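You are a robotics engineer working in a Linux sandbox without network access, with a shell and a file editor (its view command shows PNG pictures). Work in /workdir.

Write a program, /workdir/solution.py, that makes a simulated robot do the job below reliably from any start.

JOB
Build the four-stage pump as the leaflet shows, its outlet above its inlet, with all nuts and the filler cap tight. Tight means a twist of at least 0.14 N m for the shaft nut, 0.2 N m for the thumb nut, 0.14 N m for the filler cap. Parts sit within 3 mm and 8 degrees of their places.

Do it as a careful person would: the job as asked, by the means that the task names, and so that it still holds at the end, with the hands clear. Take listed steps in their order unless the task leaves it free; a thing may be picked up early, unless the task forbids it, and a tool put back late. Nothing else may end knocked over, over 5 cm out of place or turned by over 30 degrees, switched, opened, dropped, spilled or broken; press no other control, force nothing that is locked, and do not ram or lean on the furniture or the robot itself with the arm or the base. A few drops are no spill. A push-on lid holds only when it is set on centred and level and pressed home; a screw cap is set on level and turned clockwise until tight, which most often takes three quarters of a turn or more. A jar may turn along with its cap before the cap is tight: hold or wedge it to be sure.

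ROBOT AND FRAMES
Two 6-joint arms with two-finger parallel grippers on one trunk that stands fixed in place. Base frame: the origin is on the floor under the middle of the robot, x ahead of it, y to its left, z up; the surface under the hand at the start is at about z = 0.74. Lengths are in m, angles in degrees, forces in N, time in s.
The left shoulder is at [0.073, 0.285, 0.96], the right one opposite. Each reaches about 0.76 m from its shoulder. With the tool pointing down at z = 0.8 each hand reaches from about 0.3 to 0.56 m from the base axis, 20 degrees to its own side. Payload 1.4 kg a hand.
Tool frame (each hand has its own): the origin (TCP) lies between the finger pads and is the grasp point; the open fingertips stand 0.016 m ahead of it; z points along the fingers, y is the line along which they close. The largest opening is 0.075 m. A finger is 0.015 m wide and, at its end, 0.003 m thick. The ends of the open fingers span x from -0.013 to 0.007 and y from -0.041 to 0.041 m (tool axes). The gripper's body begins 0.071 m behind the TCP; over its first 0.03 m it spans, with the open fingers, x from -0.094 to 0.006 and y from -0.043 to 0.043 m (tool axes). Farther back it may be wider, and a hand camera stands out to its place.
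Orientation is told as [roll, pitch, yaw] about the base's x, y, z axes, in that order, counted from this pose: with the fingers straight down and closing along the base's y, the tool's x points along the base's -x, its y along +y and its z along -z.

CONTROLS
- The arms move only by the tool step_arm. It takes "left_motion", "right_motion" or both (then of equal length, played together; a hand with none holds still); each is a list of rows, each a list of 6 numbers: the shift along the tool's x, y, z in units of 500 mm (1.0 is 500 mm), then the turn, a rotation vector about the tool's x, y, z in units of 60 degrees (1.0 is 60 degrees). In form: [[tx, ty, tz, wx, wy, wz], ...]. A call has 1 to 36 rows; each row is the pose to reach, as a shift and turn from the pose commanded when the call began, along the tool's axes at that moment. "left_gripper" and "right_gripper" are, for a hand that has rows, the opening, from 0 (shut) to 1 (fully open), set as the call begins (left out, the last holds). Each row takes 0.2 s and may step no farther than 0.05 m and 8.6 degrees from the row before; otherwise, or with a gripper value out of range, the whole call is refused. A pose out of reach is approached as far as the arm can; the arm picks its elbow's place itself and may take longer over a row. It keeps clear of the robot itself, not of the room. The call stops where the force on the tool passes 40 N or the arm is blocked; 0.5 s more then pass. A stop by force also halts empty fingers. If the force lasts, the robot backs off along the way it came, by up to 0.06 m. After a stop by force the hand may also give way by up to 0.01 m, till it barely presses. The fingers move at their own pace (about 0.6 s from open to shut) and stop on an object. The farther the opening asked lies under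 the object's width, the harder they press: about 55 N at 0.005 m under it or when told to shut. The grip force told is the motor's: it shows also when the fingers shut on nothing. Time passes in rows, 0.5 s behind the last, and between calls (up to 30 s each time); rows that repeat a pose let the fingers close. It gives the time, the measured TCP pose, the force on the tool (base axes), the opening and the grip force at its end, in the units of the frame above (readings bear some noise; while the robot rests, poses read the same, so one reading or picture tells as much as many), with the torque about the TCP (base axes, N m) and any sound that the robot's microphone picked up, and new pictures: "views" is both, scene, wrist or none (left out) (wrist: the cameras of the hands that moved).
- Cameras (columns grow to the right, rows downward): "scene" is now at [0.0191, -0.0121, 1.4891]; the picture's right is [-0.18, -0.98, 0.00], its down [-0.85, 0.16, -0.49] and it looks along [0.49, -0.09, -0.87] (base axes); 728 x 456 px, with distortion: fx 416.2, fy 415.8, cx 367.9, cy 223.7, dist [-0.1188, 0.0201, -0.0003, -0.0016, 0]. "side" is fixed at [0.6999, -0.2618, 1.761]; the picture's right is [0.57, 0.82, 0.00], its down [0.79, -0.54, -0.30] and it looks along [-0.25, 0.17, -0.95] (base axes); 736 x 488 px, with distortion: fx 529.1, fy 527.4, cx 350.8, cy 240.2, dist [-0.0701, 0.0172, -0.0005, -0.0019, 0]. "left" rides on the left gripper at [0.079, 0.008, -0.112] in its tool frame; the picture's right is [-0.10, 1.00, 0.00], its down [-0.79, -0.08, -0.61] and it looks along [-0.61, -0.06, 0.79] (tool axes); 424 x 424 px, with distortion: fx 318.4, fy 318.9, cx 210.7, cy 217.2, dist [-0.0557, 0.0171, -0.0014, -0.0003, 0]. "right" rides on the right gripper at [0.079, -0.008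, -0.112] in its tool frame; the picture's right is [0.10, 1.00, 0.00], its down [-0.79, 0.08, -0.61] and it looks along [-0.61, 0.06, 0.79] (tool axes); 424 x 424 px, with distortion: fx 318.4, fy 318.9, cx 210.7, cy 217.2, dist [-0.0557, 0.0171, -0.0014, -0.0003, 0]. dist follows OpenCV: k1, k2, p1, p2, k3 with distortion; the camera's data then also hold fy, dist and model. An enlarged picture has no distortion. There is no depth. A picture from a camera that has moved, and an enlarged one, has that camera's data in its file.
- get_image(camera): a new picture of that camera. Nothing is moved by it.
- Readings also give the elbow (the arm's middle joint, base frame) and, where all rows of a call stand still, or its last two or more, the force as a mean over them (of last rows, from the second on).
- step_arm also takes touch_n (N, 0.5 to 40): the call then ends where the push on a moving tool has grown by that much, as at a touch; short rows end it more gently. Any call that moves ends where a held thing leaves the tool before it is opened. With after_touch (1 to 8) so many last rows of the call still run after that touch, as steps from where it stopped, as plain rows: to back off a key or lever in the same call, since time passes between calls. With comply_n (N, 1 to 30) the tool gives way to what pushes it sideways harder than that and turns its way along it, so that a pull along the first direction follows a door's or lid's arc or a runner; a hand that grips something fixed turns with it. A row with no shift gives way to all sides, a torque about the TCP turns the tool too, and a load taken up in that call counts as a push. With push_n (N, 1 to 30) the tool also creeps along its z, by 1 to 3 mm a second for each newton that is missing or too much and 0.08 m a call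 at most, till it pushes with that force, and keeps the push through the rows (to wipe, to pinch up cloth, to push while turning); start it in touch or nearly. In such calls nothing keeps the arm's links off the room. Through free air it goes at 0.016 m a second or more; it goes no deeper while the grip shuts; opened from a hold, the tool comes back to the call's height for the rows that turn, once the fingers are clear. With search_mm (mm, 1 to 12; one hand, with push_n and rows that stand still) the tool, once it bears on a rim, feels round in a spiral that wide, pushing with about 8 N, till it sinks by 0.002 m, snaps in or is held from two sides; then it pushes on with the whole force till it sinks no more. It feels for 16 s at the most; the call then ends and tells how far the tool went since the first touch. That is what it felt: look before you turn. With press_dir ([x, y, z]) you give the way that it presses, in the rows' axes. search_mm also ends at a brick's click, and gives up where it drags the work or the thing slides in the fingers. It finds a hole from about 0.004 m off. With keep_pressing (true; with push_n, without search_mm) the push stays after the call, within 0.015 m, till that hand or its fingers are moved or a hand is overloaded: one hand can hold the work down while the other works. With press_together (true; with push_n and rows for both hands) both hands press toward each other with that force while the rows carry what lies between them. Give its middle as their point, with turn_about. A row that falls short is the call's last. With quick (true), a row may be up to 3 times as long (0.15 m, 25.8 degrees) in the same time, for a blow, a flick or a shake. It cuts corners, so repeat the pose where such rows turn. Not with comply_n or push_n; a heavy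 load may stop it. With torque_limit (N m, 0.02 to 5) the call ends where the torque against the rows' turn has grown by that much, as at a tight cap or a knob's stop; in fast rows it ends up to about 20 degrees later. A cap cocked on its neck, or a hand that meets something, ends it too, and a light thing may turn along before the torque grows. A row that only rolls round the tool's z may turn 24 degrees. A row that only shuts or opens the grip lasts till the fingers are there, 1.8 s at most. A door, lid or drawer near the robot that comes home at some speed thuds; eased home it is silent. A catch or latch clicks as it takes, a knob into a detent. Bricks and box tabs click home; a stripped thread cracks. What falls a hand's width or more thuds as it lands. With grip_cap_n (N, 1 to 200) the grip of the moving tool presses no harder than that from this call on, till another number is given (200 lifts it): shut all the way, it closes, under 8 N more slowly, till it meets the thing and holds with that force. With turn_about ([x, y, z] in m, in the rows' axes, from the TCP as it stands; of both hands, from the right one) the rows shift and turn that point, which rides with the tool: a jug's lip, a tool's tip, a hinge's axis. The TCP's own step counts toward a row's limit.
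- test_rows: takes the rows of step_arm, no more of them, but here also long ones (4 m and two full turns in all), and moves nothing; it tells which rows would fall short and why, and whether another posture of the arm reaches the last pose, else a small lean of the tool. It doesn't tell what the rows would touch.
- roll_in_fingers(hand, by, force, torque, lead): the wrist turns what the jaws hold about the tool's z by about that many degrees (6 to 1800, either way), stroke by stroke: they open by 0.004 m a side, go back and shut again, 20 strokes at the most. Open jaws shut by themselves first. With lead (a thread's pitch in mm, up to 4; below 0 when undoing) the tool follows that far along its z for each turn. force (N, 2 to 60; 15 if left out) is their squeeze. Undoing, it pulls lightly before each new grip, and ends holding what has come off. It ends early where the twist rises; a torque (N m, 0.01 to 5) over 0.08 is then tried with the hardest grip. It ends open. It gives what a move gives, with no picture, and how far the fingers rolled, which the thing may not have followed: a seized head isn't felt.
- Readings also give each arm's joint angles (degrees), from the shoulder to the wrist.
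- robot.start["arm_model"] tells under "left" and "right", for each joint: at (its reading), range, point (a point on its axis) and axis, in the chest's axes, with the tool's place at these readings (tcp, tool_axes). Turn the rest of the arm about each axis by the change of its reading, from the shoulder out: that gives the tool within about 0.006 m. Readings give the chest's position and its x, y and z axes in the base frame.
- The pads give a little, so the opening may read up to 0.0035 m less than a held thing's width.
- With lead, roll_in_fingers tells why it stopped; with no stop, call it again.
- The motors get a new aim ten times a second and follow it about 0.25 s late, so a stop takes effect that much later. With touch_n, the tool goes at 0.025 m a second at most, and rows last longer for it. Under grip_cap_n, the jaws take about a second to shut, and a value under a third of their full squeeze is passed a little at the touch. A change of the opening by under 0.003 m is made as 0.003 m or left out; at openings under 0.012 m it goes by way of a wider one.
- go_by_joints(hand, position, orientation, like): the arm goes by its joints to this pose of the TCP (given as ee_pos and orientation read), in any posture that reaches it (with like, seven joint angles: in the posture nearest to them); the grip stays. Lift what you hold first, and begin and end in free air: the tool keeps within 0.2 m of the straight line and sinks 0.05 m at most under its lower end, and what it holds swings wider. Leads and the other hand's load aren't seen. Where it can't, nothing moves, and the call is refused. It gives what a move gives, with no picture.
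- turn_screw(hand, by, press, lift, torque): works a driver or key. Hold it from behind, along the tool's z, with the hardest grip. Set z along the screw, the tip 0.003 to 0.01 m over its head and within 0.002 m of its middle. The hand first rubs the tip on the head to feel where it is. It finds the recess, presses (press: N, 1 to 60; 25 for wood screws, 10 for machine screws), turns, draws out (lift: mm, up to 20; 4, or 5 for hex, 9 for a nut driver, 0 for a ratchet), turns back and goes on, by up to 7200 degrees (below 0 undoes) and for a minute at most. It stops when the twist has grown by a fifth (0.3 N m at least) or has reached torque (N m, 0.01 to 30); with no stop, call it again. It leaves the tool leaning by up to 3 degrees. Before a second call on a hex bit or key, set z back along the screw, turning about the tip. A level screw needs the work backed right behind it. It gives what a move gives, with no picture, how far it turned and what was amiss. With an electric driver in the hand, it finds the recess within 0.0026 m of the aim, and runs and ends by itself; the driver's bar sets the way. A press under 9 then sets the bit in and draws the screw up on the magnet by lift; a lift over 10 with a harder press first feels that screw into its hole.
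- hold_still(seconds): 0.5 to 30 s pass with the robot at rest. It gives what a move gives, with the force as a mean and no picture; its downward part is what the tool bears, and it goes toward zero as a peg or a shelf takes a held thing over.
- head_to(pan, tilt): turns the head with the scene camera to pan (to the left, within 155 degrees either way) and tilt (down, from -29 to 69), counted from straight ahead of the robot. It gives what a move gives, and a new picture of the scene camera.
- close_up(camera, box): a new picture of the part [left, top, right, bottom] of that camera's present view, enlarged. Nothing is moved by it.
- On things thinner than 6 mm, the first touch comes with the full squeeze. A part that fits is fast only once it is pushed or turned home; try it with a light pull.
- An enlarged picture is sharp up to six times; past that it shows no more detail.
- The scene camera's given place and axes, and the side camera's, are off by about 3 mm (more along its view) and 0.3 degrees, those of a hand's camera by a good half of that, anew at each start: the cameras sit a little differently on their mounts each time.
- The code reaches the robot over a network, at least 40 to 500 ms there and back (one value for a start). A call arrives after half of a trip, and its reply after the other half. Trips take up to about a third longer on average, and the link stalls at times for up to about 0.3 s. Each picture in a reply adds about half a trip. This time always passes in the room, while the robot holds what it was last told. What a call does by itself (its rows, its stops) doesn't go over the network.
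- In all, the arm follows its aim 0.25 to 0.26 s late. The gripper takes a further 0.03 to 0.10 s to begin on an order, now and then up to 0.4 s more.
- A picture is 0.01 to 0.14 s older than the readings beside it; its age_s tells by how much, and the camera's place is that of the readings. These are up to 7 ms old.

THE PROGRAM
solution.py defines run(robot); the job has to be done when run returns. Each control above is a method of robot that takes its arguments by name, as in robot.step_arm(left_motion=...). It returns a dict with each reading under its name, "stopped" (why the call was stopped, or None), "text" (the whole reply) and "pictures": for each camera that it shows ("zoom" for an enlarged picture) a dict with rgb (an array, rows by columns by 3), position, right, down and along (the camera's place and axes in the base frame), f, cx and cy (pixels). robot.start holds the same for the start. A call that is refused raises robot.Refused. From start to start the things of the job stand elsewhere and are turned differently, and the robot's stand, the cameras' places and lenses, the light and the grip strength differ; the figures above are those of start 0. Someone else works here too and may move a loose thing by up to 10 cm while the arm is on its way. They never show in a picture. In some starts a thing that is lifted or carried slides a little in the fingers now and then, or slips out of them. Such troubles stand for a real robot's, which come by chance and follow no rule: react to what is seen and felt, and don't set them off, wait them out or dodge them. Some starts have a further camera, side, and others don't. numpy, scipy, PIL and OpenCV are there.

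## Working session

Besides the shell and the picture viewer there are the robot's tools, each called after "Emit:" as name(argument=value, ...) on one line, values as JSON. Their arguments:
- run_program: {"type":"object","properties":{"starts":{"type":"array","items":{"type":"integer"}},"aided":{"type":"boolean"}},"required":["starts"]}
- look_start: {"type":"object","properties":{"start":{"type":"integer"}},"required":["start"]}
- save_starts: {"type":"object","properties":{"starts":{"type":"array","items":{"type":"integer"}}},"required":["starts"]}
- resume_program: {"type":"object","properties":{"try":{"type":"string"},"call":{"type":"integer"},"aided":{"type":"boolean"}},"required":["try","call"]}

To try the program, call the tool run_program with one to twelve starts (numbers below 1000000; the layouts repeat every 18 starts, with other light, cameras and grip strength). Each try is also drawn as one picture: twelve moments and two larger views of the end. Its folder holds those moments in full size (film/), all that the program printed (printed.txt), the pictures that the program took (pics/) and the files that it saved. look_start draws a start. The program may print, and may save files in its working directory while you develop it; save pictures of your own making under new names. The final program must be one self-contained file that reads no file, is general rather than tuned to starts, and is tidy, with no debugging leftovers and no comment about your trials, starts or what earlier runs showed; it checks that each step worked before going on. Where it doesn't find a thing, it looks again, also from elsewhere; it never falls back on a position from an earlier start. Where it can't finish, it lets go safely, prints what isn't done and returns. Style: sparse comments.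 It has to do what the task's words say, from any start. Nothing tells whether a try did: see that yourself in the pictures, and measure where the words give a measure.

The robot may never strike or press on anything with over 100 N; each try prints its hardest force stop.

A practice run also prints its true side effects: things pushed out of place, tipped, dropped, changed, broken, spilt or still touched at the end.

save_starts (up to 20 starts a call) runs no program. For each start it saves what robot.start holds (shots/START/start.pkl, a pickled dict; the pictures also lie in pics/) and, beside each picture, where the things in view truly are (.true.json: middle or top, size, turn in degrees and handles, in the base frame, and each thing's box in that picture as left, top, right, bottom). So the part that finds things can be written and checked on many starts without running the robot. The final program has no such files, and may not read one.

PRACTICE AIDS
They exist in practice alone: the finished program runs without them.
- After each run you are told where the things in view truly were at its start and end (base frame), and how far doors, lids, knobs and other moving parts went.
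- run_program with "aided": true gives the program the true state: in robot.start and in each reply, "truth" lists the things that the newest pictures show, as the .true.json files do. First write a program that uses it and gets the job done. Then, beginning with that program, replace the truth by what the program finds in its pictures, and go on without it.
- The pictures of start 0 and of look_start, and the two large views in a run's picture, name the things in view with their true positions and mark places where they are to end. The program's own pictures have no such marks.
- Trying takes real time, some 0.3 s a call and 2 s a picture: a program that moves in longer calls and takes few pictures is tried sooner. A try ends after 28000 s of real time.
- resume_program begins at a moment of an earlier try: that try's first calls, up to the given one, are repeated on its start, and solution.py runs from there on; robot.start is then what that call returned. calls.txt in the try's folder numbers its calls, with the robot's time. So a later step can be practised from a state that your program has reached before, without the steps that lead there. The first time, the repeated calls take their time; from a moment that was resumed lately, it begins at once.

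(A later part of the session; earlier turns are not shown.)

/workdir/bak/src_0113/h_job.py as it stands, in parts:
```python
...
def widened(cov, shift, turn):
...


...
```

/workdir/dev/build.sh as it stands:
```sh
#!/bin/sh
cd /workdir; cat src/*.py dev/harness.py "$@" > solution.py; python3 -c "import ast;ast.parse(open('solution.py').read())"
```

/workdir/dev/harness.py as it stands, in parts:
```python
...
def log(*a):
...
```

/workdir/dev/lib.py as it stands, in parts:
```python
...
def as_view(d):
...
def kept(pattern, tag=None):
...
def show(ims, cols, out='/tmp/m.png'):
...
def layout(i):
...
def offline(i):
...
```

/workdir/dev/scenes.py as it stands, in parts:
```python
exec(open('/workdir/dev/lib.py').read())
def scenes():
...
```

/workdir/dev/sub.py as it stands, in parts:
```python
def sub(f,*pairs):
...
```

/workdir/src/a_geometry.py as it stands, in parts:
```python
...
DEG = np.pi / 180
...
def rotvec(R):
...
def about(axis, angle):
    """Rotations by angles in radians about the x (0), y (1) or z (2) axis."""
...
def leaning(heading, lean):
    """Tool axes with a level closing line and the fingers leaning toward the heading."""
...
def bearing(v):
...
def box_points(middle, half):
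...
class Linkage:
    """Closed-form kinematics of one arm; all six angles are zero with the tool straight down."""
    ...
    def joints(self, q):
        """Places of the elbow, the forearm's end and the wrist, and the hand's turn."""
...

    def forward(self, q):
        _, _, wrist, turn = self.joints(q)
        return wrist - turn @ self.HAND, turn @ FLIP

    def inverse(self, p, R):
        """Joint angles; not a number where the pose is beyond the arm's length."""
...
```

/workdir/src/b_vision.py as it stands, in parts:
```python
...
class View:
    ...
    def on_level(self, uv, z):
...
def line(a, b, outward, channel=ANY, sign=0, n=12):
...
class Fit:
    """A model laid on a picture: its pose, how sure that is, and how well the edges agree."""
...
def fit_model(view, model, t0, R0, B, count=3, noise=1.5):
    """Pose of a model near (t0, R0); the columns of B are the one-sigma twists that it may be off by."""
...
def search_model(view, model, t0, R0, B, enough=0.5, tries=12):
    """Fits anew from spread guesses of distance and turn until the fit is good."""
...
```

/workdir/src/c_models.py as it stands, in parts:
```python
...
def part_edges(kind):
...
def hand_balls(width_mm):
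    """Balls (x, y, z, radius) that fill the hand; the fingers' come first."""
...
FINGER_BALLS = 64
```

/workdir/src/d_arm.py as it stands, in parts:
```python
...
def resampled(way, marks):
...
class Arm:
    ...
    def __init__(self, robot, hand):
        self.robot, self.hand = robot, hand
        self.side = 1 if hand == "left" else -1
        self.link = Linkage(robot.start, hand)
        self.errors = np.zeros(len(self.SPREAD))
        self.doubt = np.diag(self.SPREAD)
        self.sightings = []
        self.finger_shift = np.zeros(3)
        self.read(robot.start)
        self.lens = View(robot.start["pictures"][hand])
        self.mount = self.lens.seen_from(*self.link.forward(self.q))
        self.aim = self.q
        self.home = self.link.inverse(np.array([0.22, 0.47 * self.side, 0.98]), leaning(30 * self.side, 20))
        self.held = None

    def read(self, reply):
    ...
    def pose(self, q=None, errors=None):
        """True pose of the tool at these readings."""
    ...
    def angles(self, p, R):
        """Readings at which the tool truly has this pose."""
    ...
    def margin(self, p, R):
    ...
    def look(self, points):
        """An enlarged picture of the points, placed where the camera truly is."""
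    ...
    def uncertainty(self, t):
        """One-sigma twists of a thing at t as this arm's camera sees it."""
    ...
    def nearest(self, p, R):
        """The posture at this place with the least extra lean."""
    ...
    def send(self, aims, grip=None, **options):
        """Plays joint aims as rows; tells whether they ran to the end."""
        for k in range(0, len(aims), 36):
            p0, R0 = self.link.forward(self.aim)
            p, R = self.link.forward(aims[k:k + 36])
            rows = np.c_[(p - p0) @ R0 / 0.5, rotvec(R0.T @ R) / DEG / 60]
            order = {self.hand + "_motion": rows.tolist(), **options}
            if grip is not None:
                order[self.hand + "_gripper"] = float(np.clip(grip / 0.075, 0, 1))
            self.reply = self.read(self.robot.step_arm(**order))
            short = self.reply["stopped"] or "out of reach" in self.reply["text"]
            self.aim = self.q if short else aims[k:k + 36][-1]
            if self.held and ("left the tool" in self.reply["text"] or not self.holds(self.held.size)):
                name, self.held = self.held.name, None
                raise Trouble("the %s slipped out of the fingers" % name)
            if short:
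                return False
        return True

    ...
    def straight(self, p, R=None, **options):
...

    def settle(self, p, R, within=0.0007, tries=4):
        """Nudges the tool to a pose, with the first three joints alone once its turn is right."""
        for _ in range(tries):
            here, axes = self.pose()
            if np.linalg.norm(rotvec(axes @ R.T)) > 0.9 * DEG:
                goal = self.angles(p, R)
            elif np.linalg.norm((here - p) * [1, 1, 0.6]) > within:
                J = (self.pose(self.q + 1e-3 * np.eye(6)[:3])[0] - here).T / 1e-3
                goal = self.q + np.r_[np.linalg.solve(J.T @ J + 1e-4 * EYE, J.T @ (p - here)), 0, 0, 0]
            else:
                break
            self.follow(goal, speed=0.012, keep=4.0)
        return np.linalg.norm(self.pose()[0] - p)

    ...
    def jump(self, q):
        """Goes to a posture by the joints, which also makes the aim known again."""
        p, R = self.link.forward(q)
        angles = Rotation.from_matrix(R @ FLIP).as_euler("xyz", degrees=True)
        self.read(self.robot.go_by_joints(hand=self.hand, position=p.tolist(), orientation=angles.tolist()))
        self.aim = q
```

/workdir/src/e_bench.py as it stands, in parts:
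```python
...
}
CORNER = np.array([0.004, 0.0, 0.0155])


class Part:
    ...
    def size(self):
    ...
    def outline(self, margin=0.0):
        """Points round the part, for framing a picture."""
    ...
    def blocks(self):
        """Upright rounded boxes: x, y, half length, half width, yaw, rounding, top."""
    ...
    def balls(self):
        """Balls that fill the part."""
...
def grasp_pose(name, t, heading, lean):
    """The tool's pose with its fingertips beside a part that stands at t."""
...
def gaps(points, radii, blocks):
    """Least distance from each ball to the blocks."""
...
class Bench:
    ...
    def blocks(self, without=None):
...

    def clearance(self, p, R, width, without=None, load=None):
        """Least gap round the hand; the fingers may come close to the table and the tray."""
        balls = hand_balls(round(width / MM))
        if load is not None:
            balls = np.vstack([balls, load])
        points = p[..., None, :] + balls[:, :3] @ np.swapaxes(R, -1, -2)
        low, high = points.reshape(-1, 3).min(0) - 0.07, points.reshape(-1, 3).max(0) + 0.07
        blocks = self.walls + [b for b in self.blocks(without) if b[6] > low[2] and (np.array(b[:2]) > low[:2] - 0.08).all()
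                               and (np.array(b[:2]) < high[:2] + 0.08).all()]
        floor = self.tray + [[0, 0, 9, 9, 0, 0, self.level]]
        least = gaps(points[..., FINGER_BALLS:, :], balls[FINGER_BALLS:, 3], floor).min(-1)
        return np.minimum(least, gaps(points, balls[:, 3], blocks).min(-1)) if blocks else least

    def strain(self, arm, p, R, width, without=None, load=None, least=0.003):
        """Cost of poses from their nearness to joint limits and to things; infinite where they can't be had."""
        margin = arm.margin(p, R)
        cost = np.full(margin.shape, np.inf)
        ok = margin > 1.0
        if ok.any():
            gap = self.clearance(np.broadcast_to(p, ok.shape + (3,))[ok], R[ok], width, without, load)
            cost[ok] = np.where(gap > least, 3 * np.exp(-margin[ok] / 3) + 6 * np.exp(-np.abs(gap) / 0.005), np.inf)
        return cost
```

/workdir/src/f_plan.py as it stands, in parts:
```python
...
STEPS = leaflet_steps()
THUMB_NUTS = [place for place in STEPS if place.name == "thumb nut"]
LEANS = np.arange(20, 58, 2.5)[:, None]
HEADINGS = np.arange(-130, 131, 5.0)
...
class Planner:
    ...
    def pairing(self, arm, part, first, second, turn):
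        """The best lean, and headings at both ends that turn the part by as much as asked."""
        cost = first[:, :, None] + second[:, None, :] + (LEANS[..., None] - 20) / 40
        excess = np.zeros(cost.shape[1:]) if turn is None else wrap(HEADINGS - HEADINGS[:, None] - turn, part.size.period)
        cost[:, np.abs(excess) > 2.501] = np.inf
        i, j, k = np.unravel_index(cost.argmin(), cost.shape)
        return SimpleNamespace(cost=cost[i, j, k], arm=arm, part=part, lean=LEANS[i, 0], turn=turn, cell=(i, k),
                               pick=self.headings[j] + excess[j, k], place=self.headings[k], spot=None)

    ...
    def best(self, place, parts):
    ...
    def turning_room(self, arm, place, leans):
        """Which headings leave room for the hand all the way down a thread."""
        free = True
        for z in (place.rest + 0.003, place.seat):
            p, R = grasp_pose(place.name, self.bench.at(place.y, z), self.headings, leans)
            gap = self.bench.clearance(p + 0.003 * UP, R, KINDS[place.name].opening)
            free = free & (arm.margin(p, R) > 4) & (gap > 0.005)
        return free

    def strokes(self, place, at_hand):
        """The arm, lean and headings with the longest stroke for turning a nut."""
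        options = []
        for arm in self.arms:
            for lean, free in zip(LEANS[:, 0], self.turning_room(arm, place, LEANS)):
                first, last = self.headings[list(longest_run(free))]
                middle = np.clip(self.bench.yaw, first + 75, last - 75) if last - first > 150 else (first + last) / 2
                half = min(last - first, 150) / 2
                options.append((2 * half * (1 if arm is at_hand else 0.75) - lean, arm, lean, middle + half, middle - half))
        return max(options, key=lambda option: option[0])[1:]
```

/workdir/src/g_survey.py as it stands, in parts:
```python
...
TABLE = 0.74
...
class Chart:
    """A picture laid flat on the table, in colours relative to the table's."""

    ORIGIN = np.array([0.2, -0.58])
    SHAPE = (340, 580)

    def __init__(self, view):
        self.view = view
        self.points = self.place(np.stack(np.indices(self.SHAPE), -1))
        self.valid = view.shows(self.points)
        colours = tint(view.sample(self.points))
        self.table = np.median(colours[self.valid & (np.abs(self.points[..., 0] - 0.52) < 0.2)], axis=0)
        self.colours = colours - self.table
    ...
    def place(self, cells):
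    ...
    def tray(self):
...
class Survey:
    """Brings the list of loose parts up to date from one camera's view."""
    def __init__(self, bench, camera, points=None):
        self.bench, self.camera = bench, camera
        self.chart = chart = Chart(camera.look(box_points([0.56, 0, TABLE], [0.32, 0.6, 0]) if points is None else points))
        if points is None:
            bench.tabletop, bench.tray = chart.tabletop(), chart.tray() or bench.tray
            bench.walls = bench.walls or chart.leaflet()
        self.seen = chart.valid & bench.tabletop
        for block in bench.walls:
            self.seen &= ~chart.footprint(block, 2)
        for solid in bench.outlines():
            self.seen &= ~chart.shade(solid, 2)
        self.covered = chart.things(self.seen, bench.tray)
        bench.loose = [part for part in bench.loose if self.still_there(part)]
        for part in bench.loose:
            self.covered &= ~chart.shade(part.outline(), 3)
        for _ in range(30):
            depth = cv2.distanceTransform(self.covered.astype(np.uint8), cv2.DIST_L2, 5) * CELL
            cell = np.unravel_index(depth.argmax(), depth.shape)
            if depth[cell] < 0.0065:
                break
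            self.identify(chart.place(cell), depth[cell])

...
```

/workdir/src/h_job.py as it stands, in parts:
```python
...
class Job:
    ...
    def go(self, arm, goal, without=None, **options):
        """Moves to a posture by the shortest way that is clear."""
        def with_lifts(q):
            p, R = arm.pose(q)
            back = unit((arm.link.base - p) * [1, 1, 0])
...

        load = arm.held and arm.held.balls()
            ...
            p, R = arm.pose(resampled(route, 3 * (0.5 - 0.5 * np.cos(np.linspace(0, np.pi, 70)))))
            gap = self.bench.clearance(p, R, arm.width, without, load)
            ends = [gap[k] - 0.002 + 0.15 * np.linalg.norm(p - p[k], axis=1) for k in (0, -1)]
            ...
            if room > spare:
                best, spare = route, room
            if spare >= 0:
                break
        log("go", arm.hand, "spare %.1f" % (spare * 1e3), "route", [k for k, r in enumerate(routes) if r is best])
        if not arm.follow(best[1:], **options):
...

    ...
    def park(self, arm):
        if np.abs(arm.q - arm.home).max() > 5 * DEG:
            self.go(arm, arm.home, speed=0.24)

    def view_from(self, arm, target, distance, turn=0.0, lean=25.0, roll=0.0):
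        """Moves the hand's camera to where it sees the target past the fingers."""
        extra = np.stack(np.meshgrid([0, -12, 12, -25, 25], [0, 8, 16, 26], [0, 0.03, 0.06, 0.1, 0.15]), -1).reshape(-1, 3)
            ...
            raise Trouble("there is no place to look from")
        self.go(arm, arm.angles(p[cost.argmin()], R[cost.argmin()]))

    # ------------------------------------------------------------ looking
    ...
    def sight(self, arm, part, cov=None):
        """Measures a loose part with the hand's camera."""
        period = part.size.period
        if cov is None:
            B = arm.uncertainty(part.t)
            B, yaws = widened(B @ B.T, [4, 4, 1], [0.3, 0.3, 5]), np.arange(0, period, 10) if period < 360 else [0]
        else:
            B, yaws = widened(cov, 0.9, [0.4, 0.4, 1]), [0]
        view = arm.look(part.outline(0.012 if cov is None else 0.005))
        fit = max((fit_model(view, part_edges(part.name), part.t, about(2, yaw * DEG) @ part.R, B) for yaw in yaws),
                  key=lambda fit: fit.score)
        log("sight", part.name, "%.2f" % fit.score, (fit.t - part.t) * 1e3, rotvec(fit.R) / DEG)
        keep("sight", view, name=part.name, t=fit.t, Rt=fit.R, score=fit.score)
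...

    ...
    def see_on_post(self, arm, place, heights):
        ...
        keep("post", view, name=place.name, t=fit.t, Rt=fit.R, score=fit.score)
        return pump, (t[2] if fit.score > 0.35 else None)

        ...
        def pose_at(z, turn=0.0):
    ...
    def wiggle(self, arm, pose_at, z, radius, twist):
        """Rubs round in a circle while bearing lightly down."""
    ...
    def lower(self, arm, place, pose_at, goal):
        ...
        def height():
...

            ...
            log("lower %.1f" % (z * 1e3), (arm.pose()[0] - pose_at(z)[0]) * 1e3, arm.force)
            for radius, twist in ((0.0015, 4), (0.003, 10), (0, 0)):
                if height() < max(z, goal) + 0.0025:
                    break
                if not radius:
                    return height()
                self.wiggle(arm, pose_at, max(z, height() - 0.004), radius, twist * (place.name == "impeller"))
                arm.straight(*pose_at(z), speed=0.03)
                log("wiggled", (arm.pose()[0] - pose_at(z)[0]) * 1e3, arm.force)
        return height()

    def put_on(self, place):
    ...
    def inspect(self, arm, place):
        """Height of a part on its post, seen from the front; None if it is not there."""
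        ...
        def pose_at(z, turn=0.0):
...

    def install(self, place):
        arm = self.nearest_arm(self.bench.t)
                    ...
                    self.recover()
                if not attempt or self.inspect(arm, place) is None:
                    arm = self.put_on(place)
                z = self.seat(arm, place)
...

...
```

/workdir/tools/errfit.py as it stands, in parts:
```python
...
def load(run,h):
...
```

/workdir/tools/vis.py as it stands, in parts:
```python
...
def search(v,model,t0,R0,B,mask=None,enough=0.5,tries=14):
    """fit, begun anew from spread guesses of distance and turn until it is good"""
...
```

View /tmp/m.png

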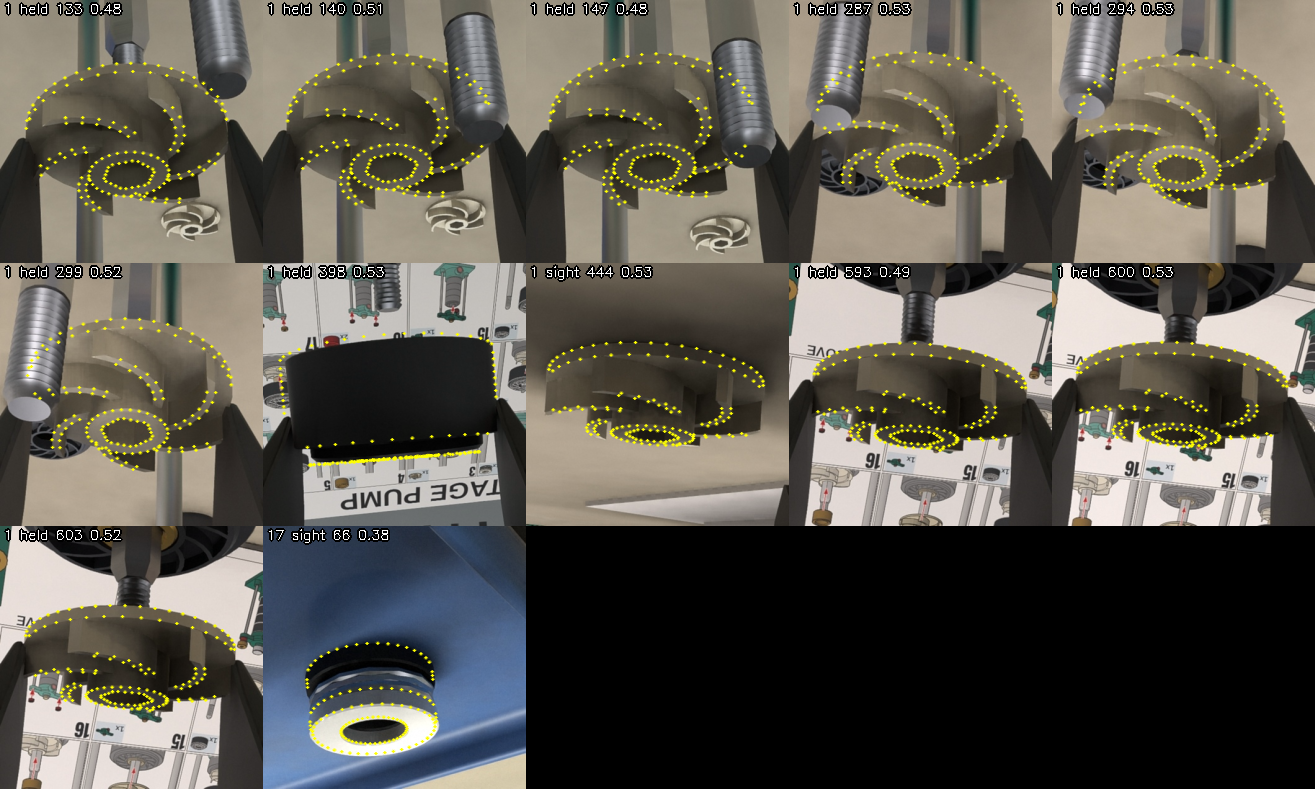

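```bash
cd /workdir; grep -h -B1 " plan " runs/026_start*/log.txt | grep sight | python3 -c "
import sys,re,numpy as np
np.set_printoptions(precision=1,suppress=True)
V=np.array([[float(x) for v in re.findall(r'\[(.*?)\]',l) for x in v.split()] for l in sys.stdin]); print(len(V),'rms',np.sqrt((V[:,:5]**2).mean(0)),'max',abs(V[:,:5]).max(0))"
grep -n "^  66 \|^  68 \|^1198 \|^1200 " runs/026_start17/log.txt | cut -c1-150; grep -B3 -A3 "spare -[3-9]" runs/026_start7/log.txt runs/026_start3/log.txt -h | cut -c1-170; grep -h "calib\|fingers" runs/026_start17/log.txt | cut -c1-130
```

```text
80 rms [2.9 2.  4.5 0.4 0.2] max [ 5.8  7.4 10.2  0.8  0.5]
62:  66    70 sight seal 0.38 [-2.36 -4.22  4.73] [-0.28 -0.39  0.15]
63:  66    70 plan seal left {'cost': 2.52, 'lean': 50.0, 'pick': -35.164, 'place': -0.164, 'lowest': 0.059}
64:  66    70 go left spare 2.0 route [0]
65:  68    72 sight seal 0.66 [-3.02  1.91  1.9 ] [-0.23  0.11  0.45]
764:1198  1825 sight thumb nut 0.43 [-2.49 -7.38  4.43] [-0.34 -0.1  22.39]
765:1198  1825 plan thumb nut left {'cost': 1.343, 'lean': 42.5, 'pick': -60.164, 'place': -0.164, 'lowest': 0.189}
766:1198  1825 go left spare 1.8 route [0]
767:1200  1827 sight thumb nut 0.41 [0.85 1.2  1.89] [ 0.26  0.23 22.33]
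 214   298 identify [0.26 0.42] 8 None 0.42
 215   298 identify [0.43 0.34] 8 None 0.42
 216   298 identify [0.23 0.45] 7 None 0.42
 216   298 go left spare -6.0 route [7]
 218   305 sight impeller 0.67 [ 1.97 -0.5   1.95] [-0.07 -0.05 29.51]
 218   305 plan impeller left {'cost': 4.677, 'lean': 22.5, 'pick': -5.491, 'place': -65.59, 'lowest': 0.103}
 218   305 go left spare 1.4 route [0]
 220   307 sight impeller 0.62 [0.47 0.28 0.54] [ 0.03  0.12 29.44]
 227   319 gripped impeller miss 0.5 width 45.6 [1.39 1.08 0.03] [-8.1  4.   2.4]
 228   321 go left spare -7.7 route [41]
 230   325 held impeller 0.55 [-0.19 -0.05  0.7 ] [-0.04  0.34 -0.14]
 231   325 pump 0.60 [ 0.75 -0.19  0.73] [-0.16 -0.04 -0.1 ]
 236   334 lined up 1.1
--
 613   938 go left spare 2.9 route [0]
 616   942 identify [0.5  0.19] 8 None 0.42
 617   942 identify [0.66 0.29] 7 None 0.42
 617   942 go left spare -3.0 route [38]
 619   949 sight diffuser 0.77 [-0.36 -2.94  2.33] [ 0.01 -0.02 -0.  ]
 619   949 plan diffuser left {'cost': 3.757, 'lean': 32.5, 'pick': -40.663, 'place': -60.663, 'lowest': 0.125}
 619   949 go left spare -1.6 route [1]
 621   951 sight diffuser 0.79 [ 0.69  1.84 -0.01] [0.02 0.07 0.01]
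 630   966 gripped diffuser miss 0.9 width 56.8 [0.8  0.59 0.4 ] [ 2.8 -1.7  0.1]
 631   968 go left spare -3.7 route [25]
 633   971 held diffuser 0.78 [ 0.19 -0.1  -0.22] [ 0.08  0.05 -0.05]
 634   971 pump 0.57 [-0.08 -1.18  0.79] [ 0.01  0.02 -0.06]
 636   974 lined up 1.0
  32    24 calib left 0.79 [ -5.26   0.15 -12.16]
  34    26 calib left 0.70 [ 0.93 -0.17  0.26]
  36    29 calib left 0.78 [1.58 1.16 1.4 ]
  38    31 calib left 0.74 [ 0.18 -0.5   1.69]
  40    34 calib left 0.73 [-0.62 -1.56 -0.16]
  42    37 calib left 0.77 [-0.15 -0.07 -0.35]
  43    37 fingers True [-0.81 -2.6   2.21] [-0.16 -0.01  0.36 -3.01 -0.6  -0.5 ]
  46    45 calib right 0.74 [-1.63  9.25  8.61]
  48    47 calib right 0.75 [-0.02  1.2   0.94]
  50    50 calib right 0.75 [1.08 0.69 0.34]
  52    52 calib right 0.68 [ 1.67 -2.09  0.52]
  54    55 calib right 0.76 [ 0.57 -1.02  0.96]
  56    57 calib right 0.70 [ 1.11 -1.95 -0.27]
  57    57 fingers True [ 3.39  0.99 -0.77] [ 0.25  0.29  0.48  0.92 -0.61  0.27]
```

```bash
cd /workdir; cat > /tmp/main.py <<'E'
def main(robot):
    job = Job(robot)
    for a in job.arms: a.jump(a.home)
    out = []
    rng = np.random.default_rng(1)
    for k in range(260):
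        arm = job.arms[k % 2]
        p = np.array([rng.uniform(.16, .36), rng.uniform(-.1, .55) * arm.side, rng.choice([.755, .77, .8, .85, .9, .95])])
        R = leaning(bearing(p - arm.link.base) + rng.uniform(-40, 40), rng.uniform(0, 55))
        q = arm.link.inverse(p, R)
        if not arm.link.margin(q) > 2: continue
        p0, R0 = arm.link.forward(arm.aim); P, Rs = arm.link.forward(resampled(np.array([arm.aim, arm.nearest(p + [0.1, 0, 0.1], R), q]), np.linspace(0, 2, 7)[1:]))
        rows = np.c_[(P - p0) @ R0 / 0.5, rotvec(R0.T @ Rs) / DEG / 60]
        try: r = robot._r.test_rows(**{arm.hand + '_motion': rows.tolist()})
        except Exception as e: log(e); continue
        out.append((arm.hand, p, R, q, r['text']))
    pickle.dump(out, open('probe.pkl', 'wb'))
E
dev/build.sh /tmp/main.py
```

```text
(no output)
```

Emit:
run_program(starts=[7])

```text
start 7: the program ran to its end; ended at 51 s after 245 calls; force stops 0; side effects: none; picture: runs/027_start7/film.png
truly, at the start (base frame, m): shaft seal middle [0.285, -0.036, 0.749], turned -88.0 degrees; impeller middle [0.403, -0.049, 0.746], turned -103.0 degrees; shaft sleeve middle [0.287, -0.088, 0.75], turned -88.0 degrees; diffuser middle [0.525, 0.22, 0.754], turned -175.0 degrees; impeller middle [0.454, -0.204, 0.746], turned -126.0 degrees; shaft sleeve middle [0.289, -0.141, 0.75], turned -88.0 degrees; diffuser middle [0.439, 0.388, 0.754], turned -100.0 degrees; impeller middle [0.487, -0.084, 0.746], turned 0.0 degrees; shaft sleeve middle [0.291, -0.194, 0.75], turned -88.0 degrees; diffuser middle [0.272, 0.468, 0.754], turned -4.0 degrees; impeller middle [0.497, 0.054, 0.746], turned -150.0 degrees; diffuser middle [0.528, 0.388, 0.754], turned -6.0 degrees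; outlet head middle [0.223, 0.29, 0.76], turned -37.0 degrees; rod collar middle [0.23, -0.037, 0.748], turned -88.0 degrees; rod collar middle [0.232, -0.09, 0.748], turned -88.0 degrees; shaft nut middle [0.293, -0.247, 0.751], turned -88.0 degrees
truly, at the end (base frame, m): shaft seal middle [0.285, -0.036, 0.749], turned -88.0 degrees; impeller middle [0.403, -0.049, 0.746], turned -103.0 degrees; shaft sleeve middle [0.287, -0.088, 0.75], turned -88.0 degrees; diffuser middle [0.525, 0.22, 0.754], turned -175.0 degrees; impeller middle [0.454, -0.204, 0.746], turned -126.0 degrees; shaft sleeve middle [0.289, -0.141, 0.75], turned -88.0 degrees; diffuser middle [0.439, 0.388, 0.754], turned -100.0 degrees; impeller middle [0.487, -0.084, 0.746], turned 0.0 degrees; shaft sleeve middle [0.291, -0.194, 0.75], turned -88.0 degrees; diffuser middle [0.272, 0.468, 0.754], turned -4.0 degrees; impeller middle [0.497, 0.054, 0.746], turned -150.0 degrees; diffuser middle [0.528, 0.388, 0.754], turned -6.0 degrees; outlet head middle [0.223, 0.29, 0.76], turned -37.0 degrees; rod collar middle [0.23, -0.037, 0.748], turned -88.0 degrees; rod collar middle [0.232, -0.09, 0.748], turned -88.0 degrees; shaft nut middle [0.293, -0.247, 0.751], turned -88.0 degrees

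calls 2 clock 3 real 33 cpu 1
```

```bash
cd /workdir; cat > /tmp/q.py <<'E'
exec(open('/workdir/dev/lib.py').read())
import re,collections
np.set_printoptions(precision=3)
P=pickle.load(open('/workdir/runs/027_start7/probe.pkl','rb'))
print(collections.Counter(re.sub(r'[\d.]+','N',p[4])[:170] for p in P).most_common(6))
s,b=layout(7); L={h:Linkage(s,h) for h in('left','right')}
im=np.full((500,1200,3),255,np.uint8); pts=[]
for hand,p,R,q,text in P:
    bad=bool(re.search(r"row 6[^;]*?(body|itself)",text))
    cam=p+R@[.086,0,-.12]; pts.append((bad,cam,p,R,hand))
    col=(255,0,0) if bad else (0,160,0)
    cv2.circle(im,(int((cam[0]+.05)*1400),int(500-(cam[2]-.72)*1200)),3,col,-1)
    if cam[2]<.93: cv2.circle(im,(int(600+(cam[0]+.05)*1400),int(500-(abs(cam[1]))*800)),3,col,-1)
for x in np.arange(0,.4,.05):
    for o in(0,600): cv2.putText(im,'%.2f'%x,(int(o+(x+.05)*1400)-14,495),0,.4,(0,0,0)); cv2.line(im,(int(o+(x+.05)*1400),0),(int(o+(x+.05)*1400),480),(220,)*3)
for z in np.arange(.75,1.1,.05): cv2.putText(im,'%.2f'%z,(0,int(500-(z-.72)*1200)),0,.4,(0,0,0))
for y in np.arange(.1,.6,.1): cv2.putText(im,'%.1f'%y,(600,int(500-y*800)),0,.4,(0,0,0))
show([im],1); pickle.dump(pts,open('/tmp/pts.pkl','wb')); print(sum(p[0] for p in pts),len(pts))
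E
python3 /tmp/q.py
```

```text
[('every row is in reach', 185), ("right hand would fall short: row N (row N: the arm would meet the robot's body; short by N m and N degrees; no clear posture reaches the last pose from here; it does with", 16), ("left hand would fall short: row N (row N: the arm would meet the robot's body; short by N m and N degrees; no clear posture reaches the last pose from here; it does with ", 12), ("right hand would fall short: row N (row N: the arm would meet the robot's body; short by N m and N degrees; no clear posture reaches the last pose from here)", 8), ("right hand would fall short: row N, N (row N: the arm would meet the robot's body; short by N m and N degrees; no clear posture reaches the last pose from here)", 5), ("left hand would fall short: row N, N (row N: the arm would meet the robot's body; short by N m and N degrees; no clear posture reaches the last pose from here)", 5)]
39 243
```

View /tmp/m.png

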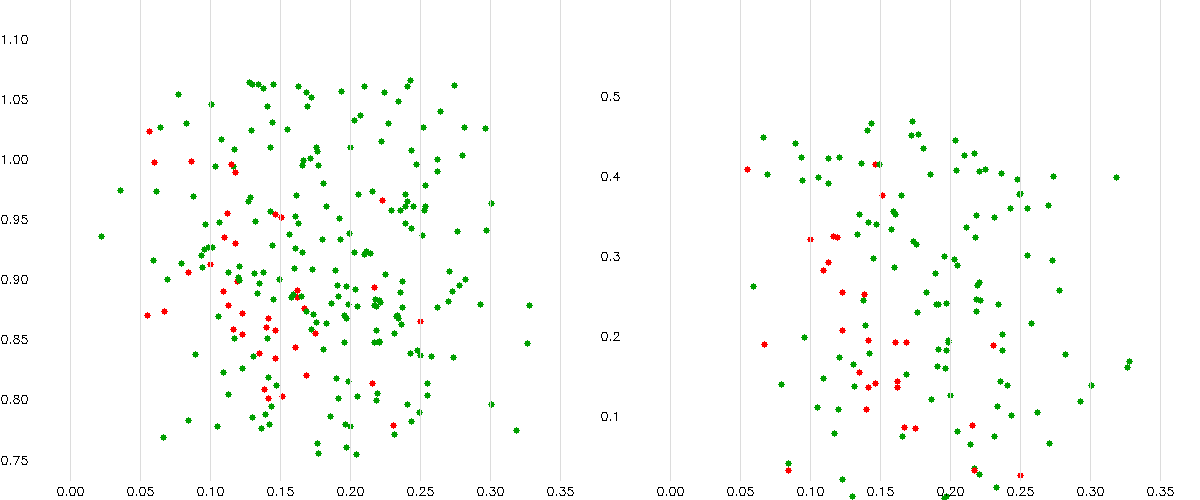

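```bash
cd /workdir; cat > /tmp/q.py <<'E'
exec(open('/workdir/dev/lib.py').read())
import re,collections
np.set_printoptions(precision=0)
P=pickle.load(open('/workdir/runs/027_start7/probe.pkl','rb'))
s,b=layout(7); L={h:Linkage(s,h) for h in('left','right')}; print(L['left'].limits.T/DEG)
ims=[np.full((400,400,3),255,np.uint8) for _ in range(3)]; pts=[]
for hand,p,R,q,text in P:
    m=re.search(r'fall short: row ([\d, ]+)\(',text); bad=bool(m and '6' in m.group(1)); sd=1 if hand=='left' else -1
    if m and 'body' not in text: print(text[:150]); continue
    el,end,wr,turn=L[hand].joints(q); pts.append((bad,hand,q)); col=(255,0,0) if bad else (0,160,0)
    cv2.circle(ims[0],(int(20+q[1]/DEG*3.5),int(330-q[2]/DEG*3.5)),3,col,-1)
    cv2.circle(ims[1],(int(200+sd*q[0]/DEG*2),int(380-np.hypot(*(wr-L[hand].base)[:2])*1000)),3,col,-1)
    cv2.circle(ims[2],(int(wr[0]*1200),int(400-(wr[2]-.8)*1100)),3,col,-1)
for im,t in zip(ims,('q2 vs q3','swing vs wrist radius','wrist x vs z')): cv2.putText(im,t,(3,14),0,.45,(0,0,0)); im[:,-1]=0
show(ims,3); pickle.dump(pts,open('/tmp/pts.pkl','wb')); print(sum(p[0] for p in pts),len(pts))
p,R=grasp_pose('diffuser',np.array([.272,.468,.74]),39,22.5); q=L['left'].inverse(p,R); print(q/DEG,L['left'].joints(q)[2]*1e3,(p+R@[.086,0,-.12])*1e3)
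E
python3 /tmp/q.py
```

```text
[[-173.  -88.  -88. -178.  -88. -118.]
 [ 148.  118.   85.   -2.   88.  118.]]
58 243
[ 38.  11.  58. -91.   0.   1.] [251. 451. 943.] [171. 387. 851.]
```

View /tmp/m.png

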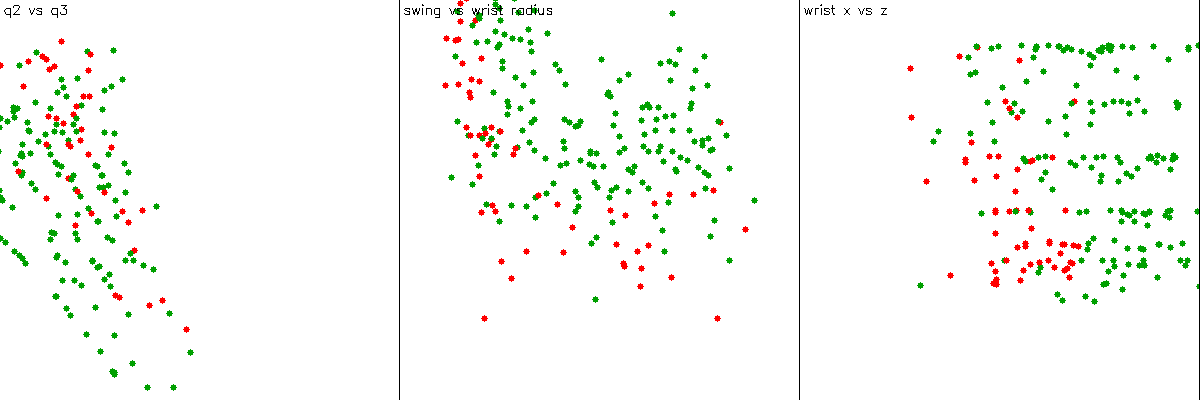

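```bash
cd /workdir; cat > /tmp/q.py <<'E'
exec(open('/workdir/dev/lib.py').read())
np.set_printoptions(precision=3)
pts=pickle.load(open('/tmp/pts.pkl','rb')); s,b=layout(7); L={h:Linkage(s,h) for h in('left','right')}
p,R=grasp_pose('diffuser',np.array([.272,.468,.74+.011]),39,22.5); pts.append((True,'left',L['left'].inverse(p,R)))
B=hand_balls(75); X=[]; bad=np.array([p[0] for p in pts])
for _,h,q in pts:
    p,R=L[h].forward(q); X.append(p+B[:,:3]@R.T)
X=np.array(X); best=[]
def dist(x,y,zl,zt): return (np.sqrt((X[...,0]-x).clip(min=0)**2+(abs(X[...,1])-y).clip(min=0)**2+(X[...,2]-zt).clip(min=0)**2+(zl-X[...,2]).clip(min=0)**2)-B[:,3]).min(1)
for x in np.arange(.1,.2,.01):
  for y in np.arange(.32,.44,.02):
    for zt in np.arange(.86,.96,.02):
      for zl in (0,.8,.84,.86,.88):
        d=dist(x,y,zl,zt)
        for m in (0.001,.005,.01,.015,.02,.03): best.append((((d<m)!=bad).sum(),x,y,zl,zt,m))
best.sort(); print(np.array(best[:6])); _,x,y,zl,zt,m=best[0]; d=dist(x,y,zl,zt)
for k in np.flatnonzero((d<m)!=bad): p,R=L[pts[k][1]].forward(pts[k][2]); print(bad[k],'%.0f'%(d[k]*1e3),p,p+R@[.086,0,-.12],pts[k][1],np.round(pts[k][2]/DEG))
d=kept('025_start20','scene')[0]; v=as_view(d)
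for z in(.87,.89): print(v.on_level(np.array([[103,371],[620,371]]),z))
E
python3 /tmp/q.py
```

```text
[[17.     0.15   0.4    0.8    0.86   0.015]
 [18.     0.14   0.4    0.     0.86   0.015]
 [18.     0.14   0.4    0.8    0.86   0.015]
 [18.     0.14   0.42   0.     0.88   0.005]
 [18.     0.15   0.4    0.     0.86   0.005]
 [18.     0.15   0.4    0.     0.86   0.015]]
True 81 [0.166 0.39  0.95 ] [0.036 0.324 0.978] left [ 59. -66.  58. -32. -21. -24.]
True 28 [ 0.206 -0.447  0.9  ] [ 0.119 -0.328  0.902] right [-36. -60.  77. -69. -14. -11.]
True 42 [0.232 0.317 0.85 ] [0.1   0.326 0.916] left [  8. -36.  71. -62.  -6. -11.]
True 77 [0.183 0.203 0.95 ] [0.06  0.267 1.002] left [-44. -51.  54. -35.   9.  14.]
False 13 [ 0.235 -0.305  0.77 ] [ 0.145 -0.302  0.887] right [ -2.  10.  59. -71.  -0.  -0.]
True 75 [ 0.17  -0.343  0.95 ] [ 0.057 -0.287  1.027] right [-20. -49.  50. -24.  -2.  -6.]
False 9 [ 0.232 -0.26   0.755] [ 0.174 -0.323  0.875] right [ 20.  15.  59. -74.   0.  28.]
True 62 [ 0.22  -0.313  0.9  ] [ 0.116 -0.283  1.   ] right [ -5. -25.  51. -38.  -2. -11.]
False 7 [ 0.237 -0.228  0.77 ] [ 0.176 -0.32   0.868] right [ 23.   4.  65. -80.   7.  33.]
True 65 [0.252 0.347 0.9  ] [0.11  0.335 0.939] left [ 19. -45.  66. -59.  -9. -11.]
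True 26 [0.161 0.232 0.9  ] [0.023 0.265 0.94 ] left [-58. -66.  67. -31.  26.  37.]
True 107 [0.239 0.39  0.95 ] [0.118 0.316 0.993] left [ 24. -44.  54. -47.   4.   6.]
True 25 [0.162 0.315 0.9  ] [0.087 0.24  1.002] left [ 12. -40.  58. -27.   6.  32.]
True 40 [ 0.208 -0.357  0.9  ] [ 0.112 -0.261  0.959] right [-12. -45.  62. -43. -16. -30.]
False 7 [0.245 0.033 0.85 ] [0.169 0.156 0.877] left [ -54.   -4.   60. -100.   -3.   -3.]
True 20 [0.242 0.238 0.85 ] [0.11  0.286 0.894] left [-18. -41.  76. -72.  -1.  -2.]
False -1 [0.164 0.517 0.8  ] [0.106 0.403 0.873] left [ 65.  -2.  64. -86.  -1.  -1.]
[[ 0.161  0.425  0.87 ]
 [ 0.16  -0.404  0.87 ]]
[[ 0.156  0.411  0.89 ]
 [ 0.156 -0.392  0.89 ]]
```

```bash
cd /workdir; cp -r src bak/src_026; python3 - <<'E'
exec(open('/workdir/dev/sub.py').read())
sub('a_geometry.py',
('''    def forward(self, q):
''','''    def forearm(self, q):
        """Points along the forearm and the link to the wrist."""
        _, end, wrist, _ = self.joints(q)
        along = (about(2, q[..., 0]) @ about(1, q[..., 1] + q[..., 2]))[..., 0]
        return np.stack([(end + wrist) / 2] + [end - back * along for back in (0, 0.05, 0.1, 0.15, 0.2)], axis=-2)

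    def forward(self, q):
'''))
sub('e_bench.py',
('''CORNER = np.array([0.004, 0.0, 0.0155])
''','''CORNER = np.array([0.004, 0.0, 0.0155])
OWN_BODY = [[0, 0, 0.158, 0.405, 0, 0, 0.88], [0.06, 0.3, 0, 0, 0, 0.06, 1.1], [0.06, -0.3, 0, 0, 0, 0.06, 1.1]]
'''),
('''    def clearance(self, p, R, width, without=None, load=None):
        """Least gap round the hand; the fingers may come close to the table and the tray."""
''','''    def clearance(self, arm, p, R, width, without=None, load=None):
        """Least gap round the hand and the forearm; the fingers may come close to the table and the tray."""
'''),
('''        blocks = self.walls + [b for b in self.blocks(without) if b[6] > low[2] and (np.array(b[:2]) > low[:2] - 0.08).all()
                               and (np.array(b[:2]) < high[:2] + 0.08).all()]
''','''        blocks = self.blocks(without)
        near = [b for b in blocks if b[6] > low[2] and (low[:2] - 0.08 < b[:2]).all() and (b[:2] < high[:2] + 0.08).all()]
        forearm = np.nan_to_num(arm.link.forearm(arm.angles(p, R)), nan=2.0)
'''),
('''        least = gaps(points[..., FINGER_BALLS:, :], balls[FINGER_BALLS:, 3], floor).min(-1)
        return np.minimum(least, gaps(points, balls[:, 3], blocks).min(-1)) if blocks else least
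''','''        return np.min([gaps(points[..., FINGER_BALLS:, :], balls[FINGER_BALLS:, 3], floor).min(-1),
                       gaps(points, balls[:, 3], near + self.walls + OWN_BODY).min(-1),
                       gaps(forearm, 0.04, [b for b in blocks if b[6] > self.level + 0.1]).min(-1)], axis=0)
'''),
('''        margin = arm.margin(p, R)
        cost = np.full(margin.shape, np.inf)
        ok = margin > 1.0
        if ok.any():
            gap = self.clearance(np.broadcast_to(p, ok.shape + (3,))[ok], R[ok], width, without, load)
            cost[ok] = np.where(gap > least, 3 * np.exp(-margin[ok] / 3) + 6 * np.exp(-np.abs(gap) / 0.005), np.inf)
''','''        q = arm.angles(p, R)
        margin = arm.link.margin(q)
        cost = np.full(margin.shape, np.inf)
        ok = margin > 1.0
        if ok.any():
            gap = self.clearance(arm, np.broadcast_to(p, ok.shape + (3,))[ok], R[ok], width, without, load)
            stretch = np.exp(-(q[ok, 2] / DEG + 45) / 18)
            cost[ok] = np.where(gap > least, 3 * np.exp(-margin[ok] / 3) + 6 * np.exp(-np.abs(gap) / 0.005) + stretch, np.inf)
'''))
sub('f_plan.py',
('LEANS = np.arange(20, 58, 2.5)[:, None]','LEANS = np.r_[0:20:5, 20:58:2.5][:, None]'),
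('+ (LEANS[..., None] - 20) / 40','+ np.maximum(LEANS - 20, 3 * (20 - LEANS))[..., None] / 40'),
('self.bench.clearance(p + 0.003','self.bench.clearance(arm, p + 0.003'),
('(1 if arm is at_hand else 0.75) - lean,','(1 if arm is at_hand else 0.75) - abs(lean - 20),'))
sub('g_survey.py',('ORIGIN = np.array([0.2, -0.58])','ORIGIN = np.array([0.14, -0.58])'),('SHAPE = (340, 580)','SHAPE = (370, 580)'),
('box_points([0.56, 0, TABLE], [0.32, 0.6, 0])','box_points([0.52, 0, TABLE], [0.36, 0.58, 0])'))
sub('d_arm.py',
('''        self.aim = self.q
        self.home''','''        self.aim, self.adrift = self.q, True
        self.home'''),
('''            self.aim = self.q if short else aims[k:k + 36][-1]
''','''            self.aim = self.q if short else aims[k:k + 36][-1]
            self.adrift = self.adrift or bool(short)
'''),
('''        self.aim = q
''','''        self.aim, self.adrift = q, False
'''),
('within=0.0007, tries=4','within=0.0007, tries=5'))
sub('h_job.py',
('gap = self.bench.clearance(p, R, arm.width, without, load)','gap = self.bench.clearance(arm, p, R, arm.width, without, load)'),
('''                best, spare = route, room
''','''                best, spare = route, room
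                least = gap.min(), gap[0], gap[-1]
'''),
('''"route", [k for k, r in enumerate(routes) if r is best])''','''"route", [k for k, r in enumerate(routes) if r is best], np.array(least) * 1e3)'''),
('''            self.go(arm, arm.home, speed=0.24)
''','''            self.go(arm, arm.home, speed=0.24)
        if arm.adrift:
            arm.jump(arm.home)
'''),
('''        self.go(arm, arm.angles(p[cost.argmin()], R[cost.argmin()]))
''','''        q = arm.angles(p[cost.argmin()], R[cost.argmin()])
        self.go(arm, q)
        if arm.adrift:
            arm.jump(q)
'''),
('''        period = part.size.period
        if cov is None:
            B = arm.uncertainty(part.t)
            B, yaws = widened(B @ B.T, [4, 4, 1], [0.3, 0.3, 5]), np.arange(0, period, 10) if period < 360 else [0]
        else:
            B, yaws = widened(cov, 0.9, [0.4, 0.4, 1]), [0]
        view = arm.look(part.outline(0.012 if cov is None else 0.005))
        fit = max((fit_model(view, part_edges(part.name), part.t, about(2, yaw * DEG) @ part.R, B) for yaw in yaws),
                  key=lambda fit: fit.score)
''','''        view, edges = arm.look(part.outline(0.014 if cov is None else 0.006)), part_edges(part.name)
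        fit = Fit(part.t, part.R) if cov is None else fit_model(view, edges, part.t, part.R, widened(cov, 0.9, [0.4, 0.4, 1]))
        B = arm.uncertainty(part.t)
        B = widened(B @ B.T, 4 if cov is None else 2, [0.3, 0.3, 5])
        for yaw in np.arange(0, part.size.period % 360 or 1, 10):
            if fit.score < 0.6:
                fit = max(fit, search_model(view, edges, part.t, about(2, yaw * DEG) @ part.R, B, 0.6, 3), key=lambda fit: fit.score)
'''),
('''            for radius, twist in ((0.0015, 4), (0.003, 10), (0, 0)):
                if height() < max(z, goal) + 0.0025:
                    break
                if not radius:
                    return height()
                self.wiggle(arm, pose_at, max(z, height() - 0.004), radius, twist * (place.name == "impeller"))
                arm.straight(*pose_at(z), speed=0.03)
                log("wiggled", (arm.pose()[0] - pose_at(z)[0]) * 1e3, arm.force)
        return height()
''','''            for radius, twist in ((0, 0), (0.0015, 4), (0.003, 10)):
                if height() < max(z, goal) + 0.0025:
                    break
                if radius:
                    self.wiggle(arm, pose_at, height() - 0.005, radius, twist * (place.name == "impeller"))
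                arm.straight(*pose_at(min(z, max(z - 0.003, height() - 0.006))), speed=0.03)
                log("wiggled" if radius else "pushed", (arm.pose()[0] - pose_at(z)[0]) * 1e3, arm.force)
            if height() > max(z, goal) + 0.0025:
                break
        return height()
'''),
('''                if not attempt or self.inspect(arm, place) is None:
''','''                if not attempt or self.all_loose(place.name) or self.inspect(arm, place) is None:
'''),
('''    def install(self, place):''','''    def all_loose(self, name):
        """Whether every part of this kind that is still to be fitted stands on the table."""
        Survey(self.bench, self.head)
        return [part.name for part in self.bench.loose].count(name) >= [place.name for place in STEPS[self.done:]].count(name)

    def install(self, place):'''),
('return pump, (t[2] if fit.score > 0.35 else None)','return pump, (t[2] if fit.score > 0.42 else None)'))
E
cat > /tmp/q.py <<'E'
exec(open('/workdir/dev/lib.py').read())
pts=pickle.load(open('/tmp/pts.pkl','rb')); job=offline(7); b=job.bench; b.loose=[]; b.t=b.t+[.3,0,0]; A={a.hand:a for a in job.arms}
G=np.array([b.clearance(A[h],*[x[None] for x in A[h].pose(q)],.075)[0] for _,h,q in pts]); bad=np.array([p[0] for p in pts])
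print(np.sort(G[bad])[::-1][:10]*1e3,(G[~bad]<.003).sum(),(~bad).sum())
E
python3 /tmp/q.py; python3 /tmp/p.py 7 0 3; grep -h "on post" runs/026*/log.txt | awk '{for(i=5;i<8;i++) if($i ~ /^0\.[0-9]+$/ && $i<0.55 && $i>0.25) print}' | cut -c1-100
```

```text
[ 5.3819  3.9222 -2.5108 -3.413  -5.2078 -6.5009 -7.1867 -7.1867 -7.1867 -7.1867] 17 185
layout 7 [0.39 0.15] 6s seal l3 L50/0 f12; impe l6 L22/-65 f43; slee l2 L20/0 f10; diff l5 L58/0 f0; impe l5 L22/-65 f21; slee l2 L20/0 f10; diff l5 L58/0 f0; impe l5 L48/0 f19; slee l3 L28/0 f9; diff l2 L22/-60 f0; impe l5 L45/0 f0; shaf l2 L40/0 f0 {l L20 75..-75}; diff l2 L22/-50 f0; head r2 L50/30 f0; coll l3 L20/0 f0; coll l3 L20/0 f0; thum l1 L20/0 f0 {l L20 75..-75}; thum l1 L28/0 f0 {l L20 70..-80}; cap l2 L35/0 f0 {l L20 75..-75}
layout 0 [ 0.49 -0.05] 5s seal r3 L50/0 f23; impe r7 L22/70 f43; slee r3 L45/0 f10; diff r5 L58/0 f0; impe r6 L22/70 f21; slee r3 L32/5 f10; diff r5 L58/0 f0; impe r5 L48/0 f19; slee r3 L32/5 f9; diff l4 L55/0 f0; impe r4 L48/0 f0; shaf r2 L32/5 f0 {r L25 105..-45}; diff l4 L55/0 f0; head l1 L50/-5 f0; coll l4 L42/-10 f0; coll r3 L30/5 f0; thum r2 L40/10 f0 {r L42 100..-30}; thum r1 L35/5 f0 {r L25 100..-50}; cap r2 L38/5 f0 {r L32 100..-40}
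layout 3 [0.49 0.1 ] 9s seal l3 L50/0 f12; impe l6 L22/-70 f43; slee l3 L45/0 f10; diff l5 L58/0 f0; [r0>0.36,0.06]; impe l5 L22/-70 f21; slee l3 L35/0 f10; diff l5 L58/0 f0; impe r6 L50/0 f19; slee l3 L45/0 f9; diff l3 L22/-60 f0; [r2>0.51,-0.06]; impe l5 L42/0 f0; shaf r3 L48/20 f0 {l L20 60..-90}; diff l4 L30/-60 f0; [l1>0.36,0.27]; head l2 L38/15 f0; coll l3 L28/-5 f0; coll l3 L35/-5 f0; thum l1 L35/0 f0 {l L20 60..-90}; thum l1 L42/-5 f0 {l L35 40..-100}; cap l3 L48/0 f0 {l L22 50..-100}
 661   824 on post shaft nut 0.53 [ -0.79  -0.25 150.32] [ 0.15 -0.34 14.76]
 683   878 on post shaft nut 0.51 [ -0.72  -0.85 148.25] [0.84 0.18 6.89]
 705   932 on post shaft nut 0.45 [ -0.42  -0.23 146.28] [ 0.4   0.09 -0.16]
 727   990 on post shaft nut 0.39 [ -0.47  -0.19 143.96] [-0.41  0.05 14.85]
 749  1050 on post shaft nut 0.45 [ -0.58  -0.09 142.29] [0.36 0.17 1.24]
1242  1870 on post thumb nut 0.47 [ -0.22 -49.93 180.7 ] [-0.09  1.38 21.23]
1109  1682 on post collar 0.30 [  0.04 -49.56 189.23] [-0.77 -0.27  0.03]
1306  1997 on post thumb nut 0.27 [ -0.16  51.72 196.13] [-0.83 -0.14  0.35]
1476  2302 on post thumb nut 0.50 [  0.23 -49.99 188.28] [-0.74 -1.77 21.21]
1498  2355 on post thumb nut 0.53 [  0.06 -50.11 185.98] [-1.1   0.57  6.77]
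```

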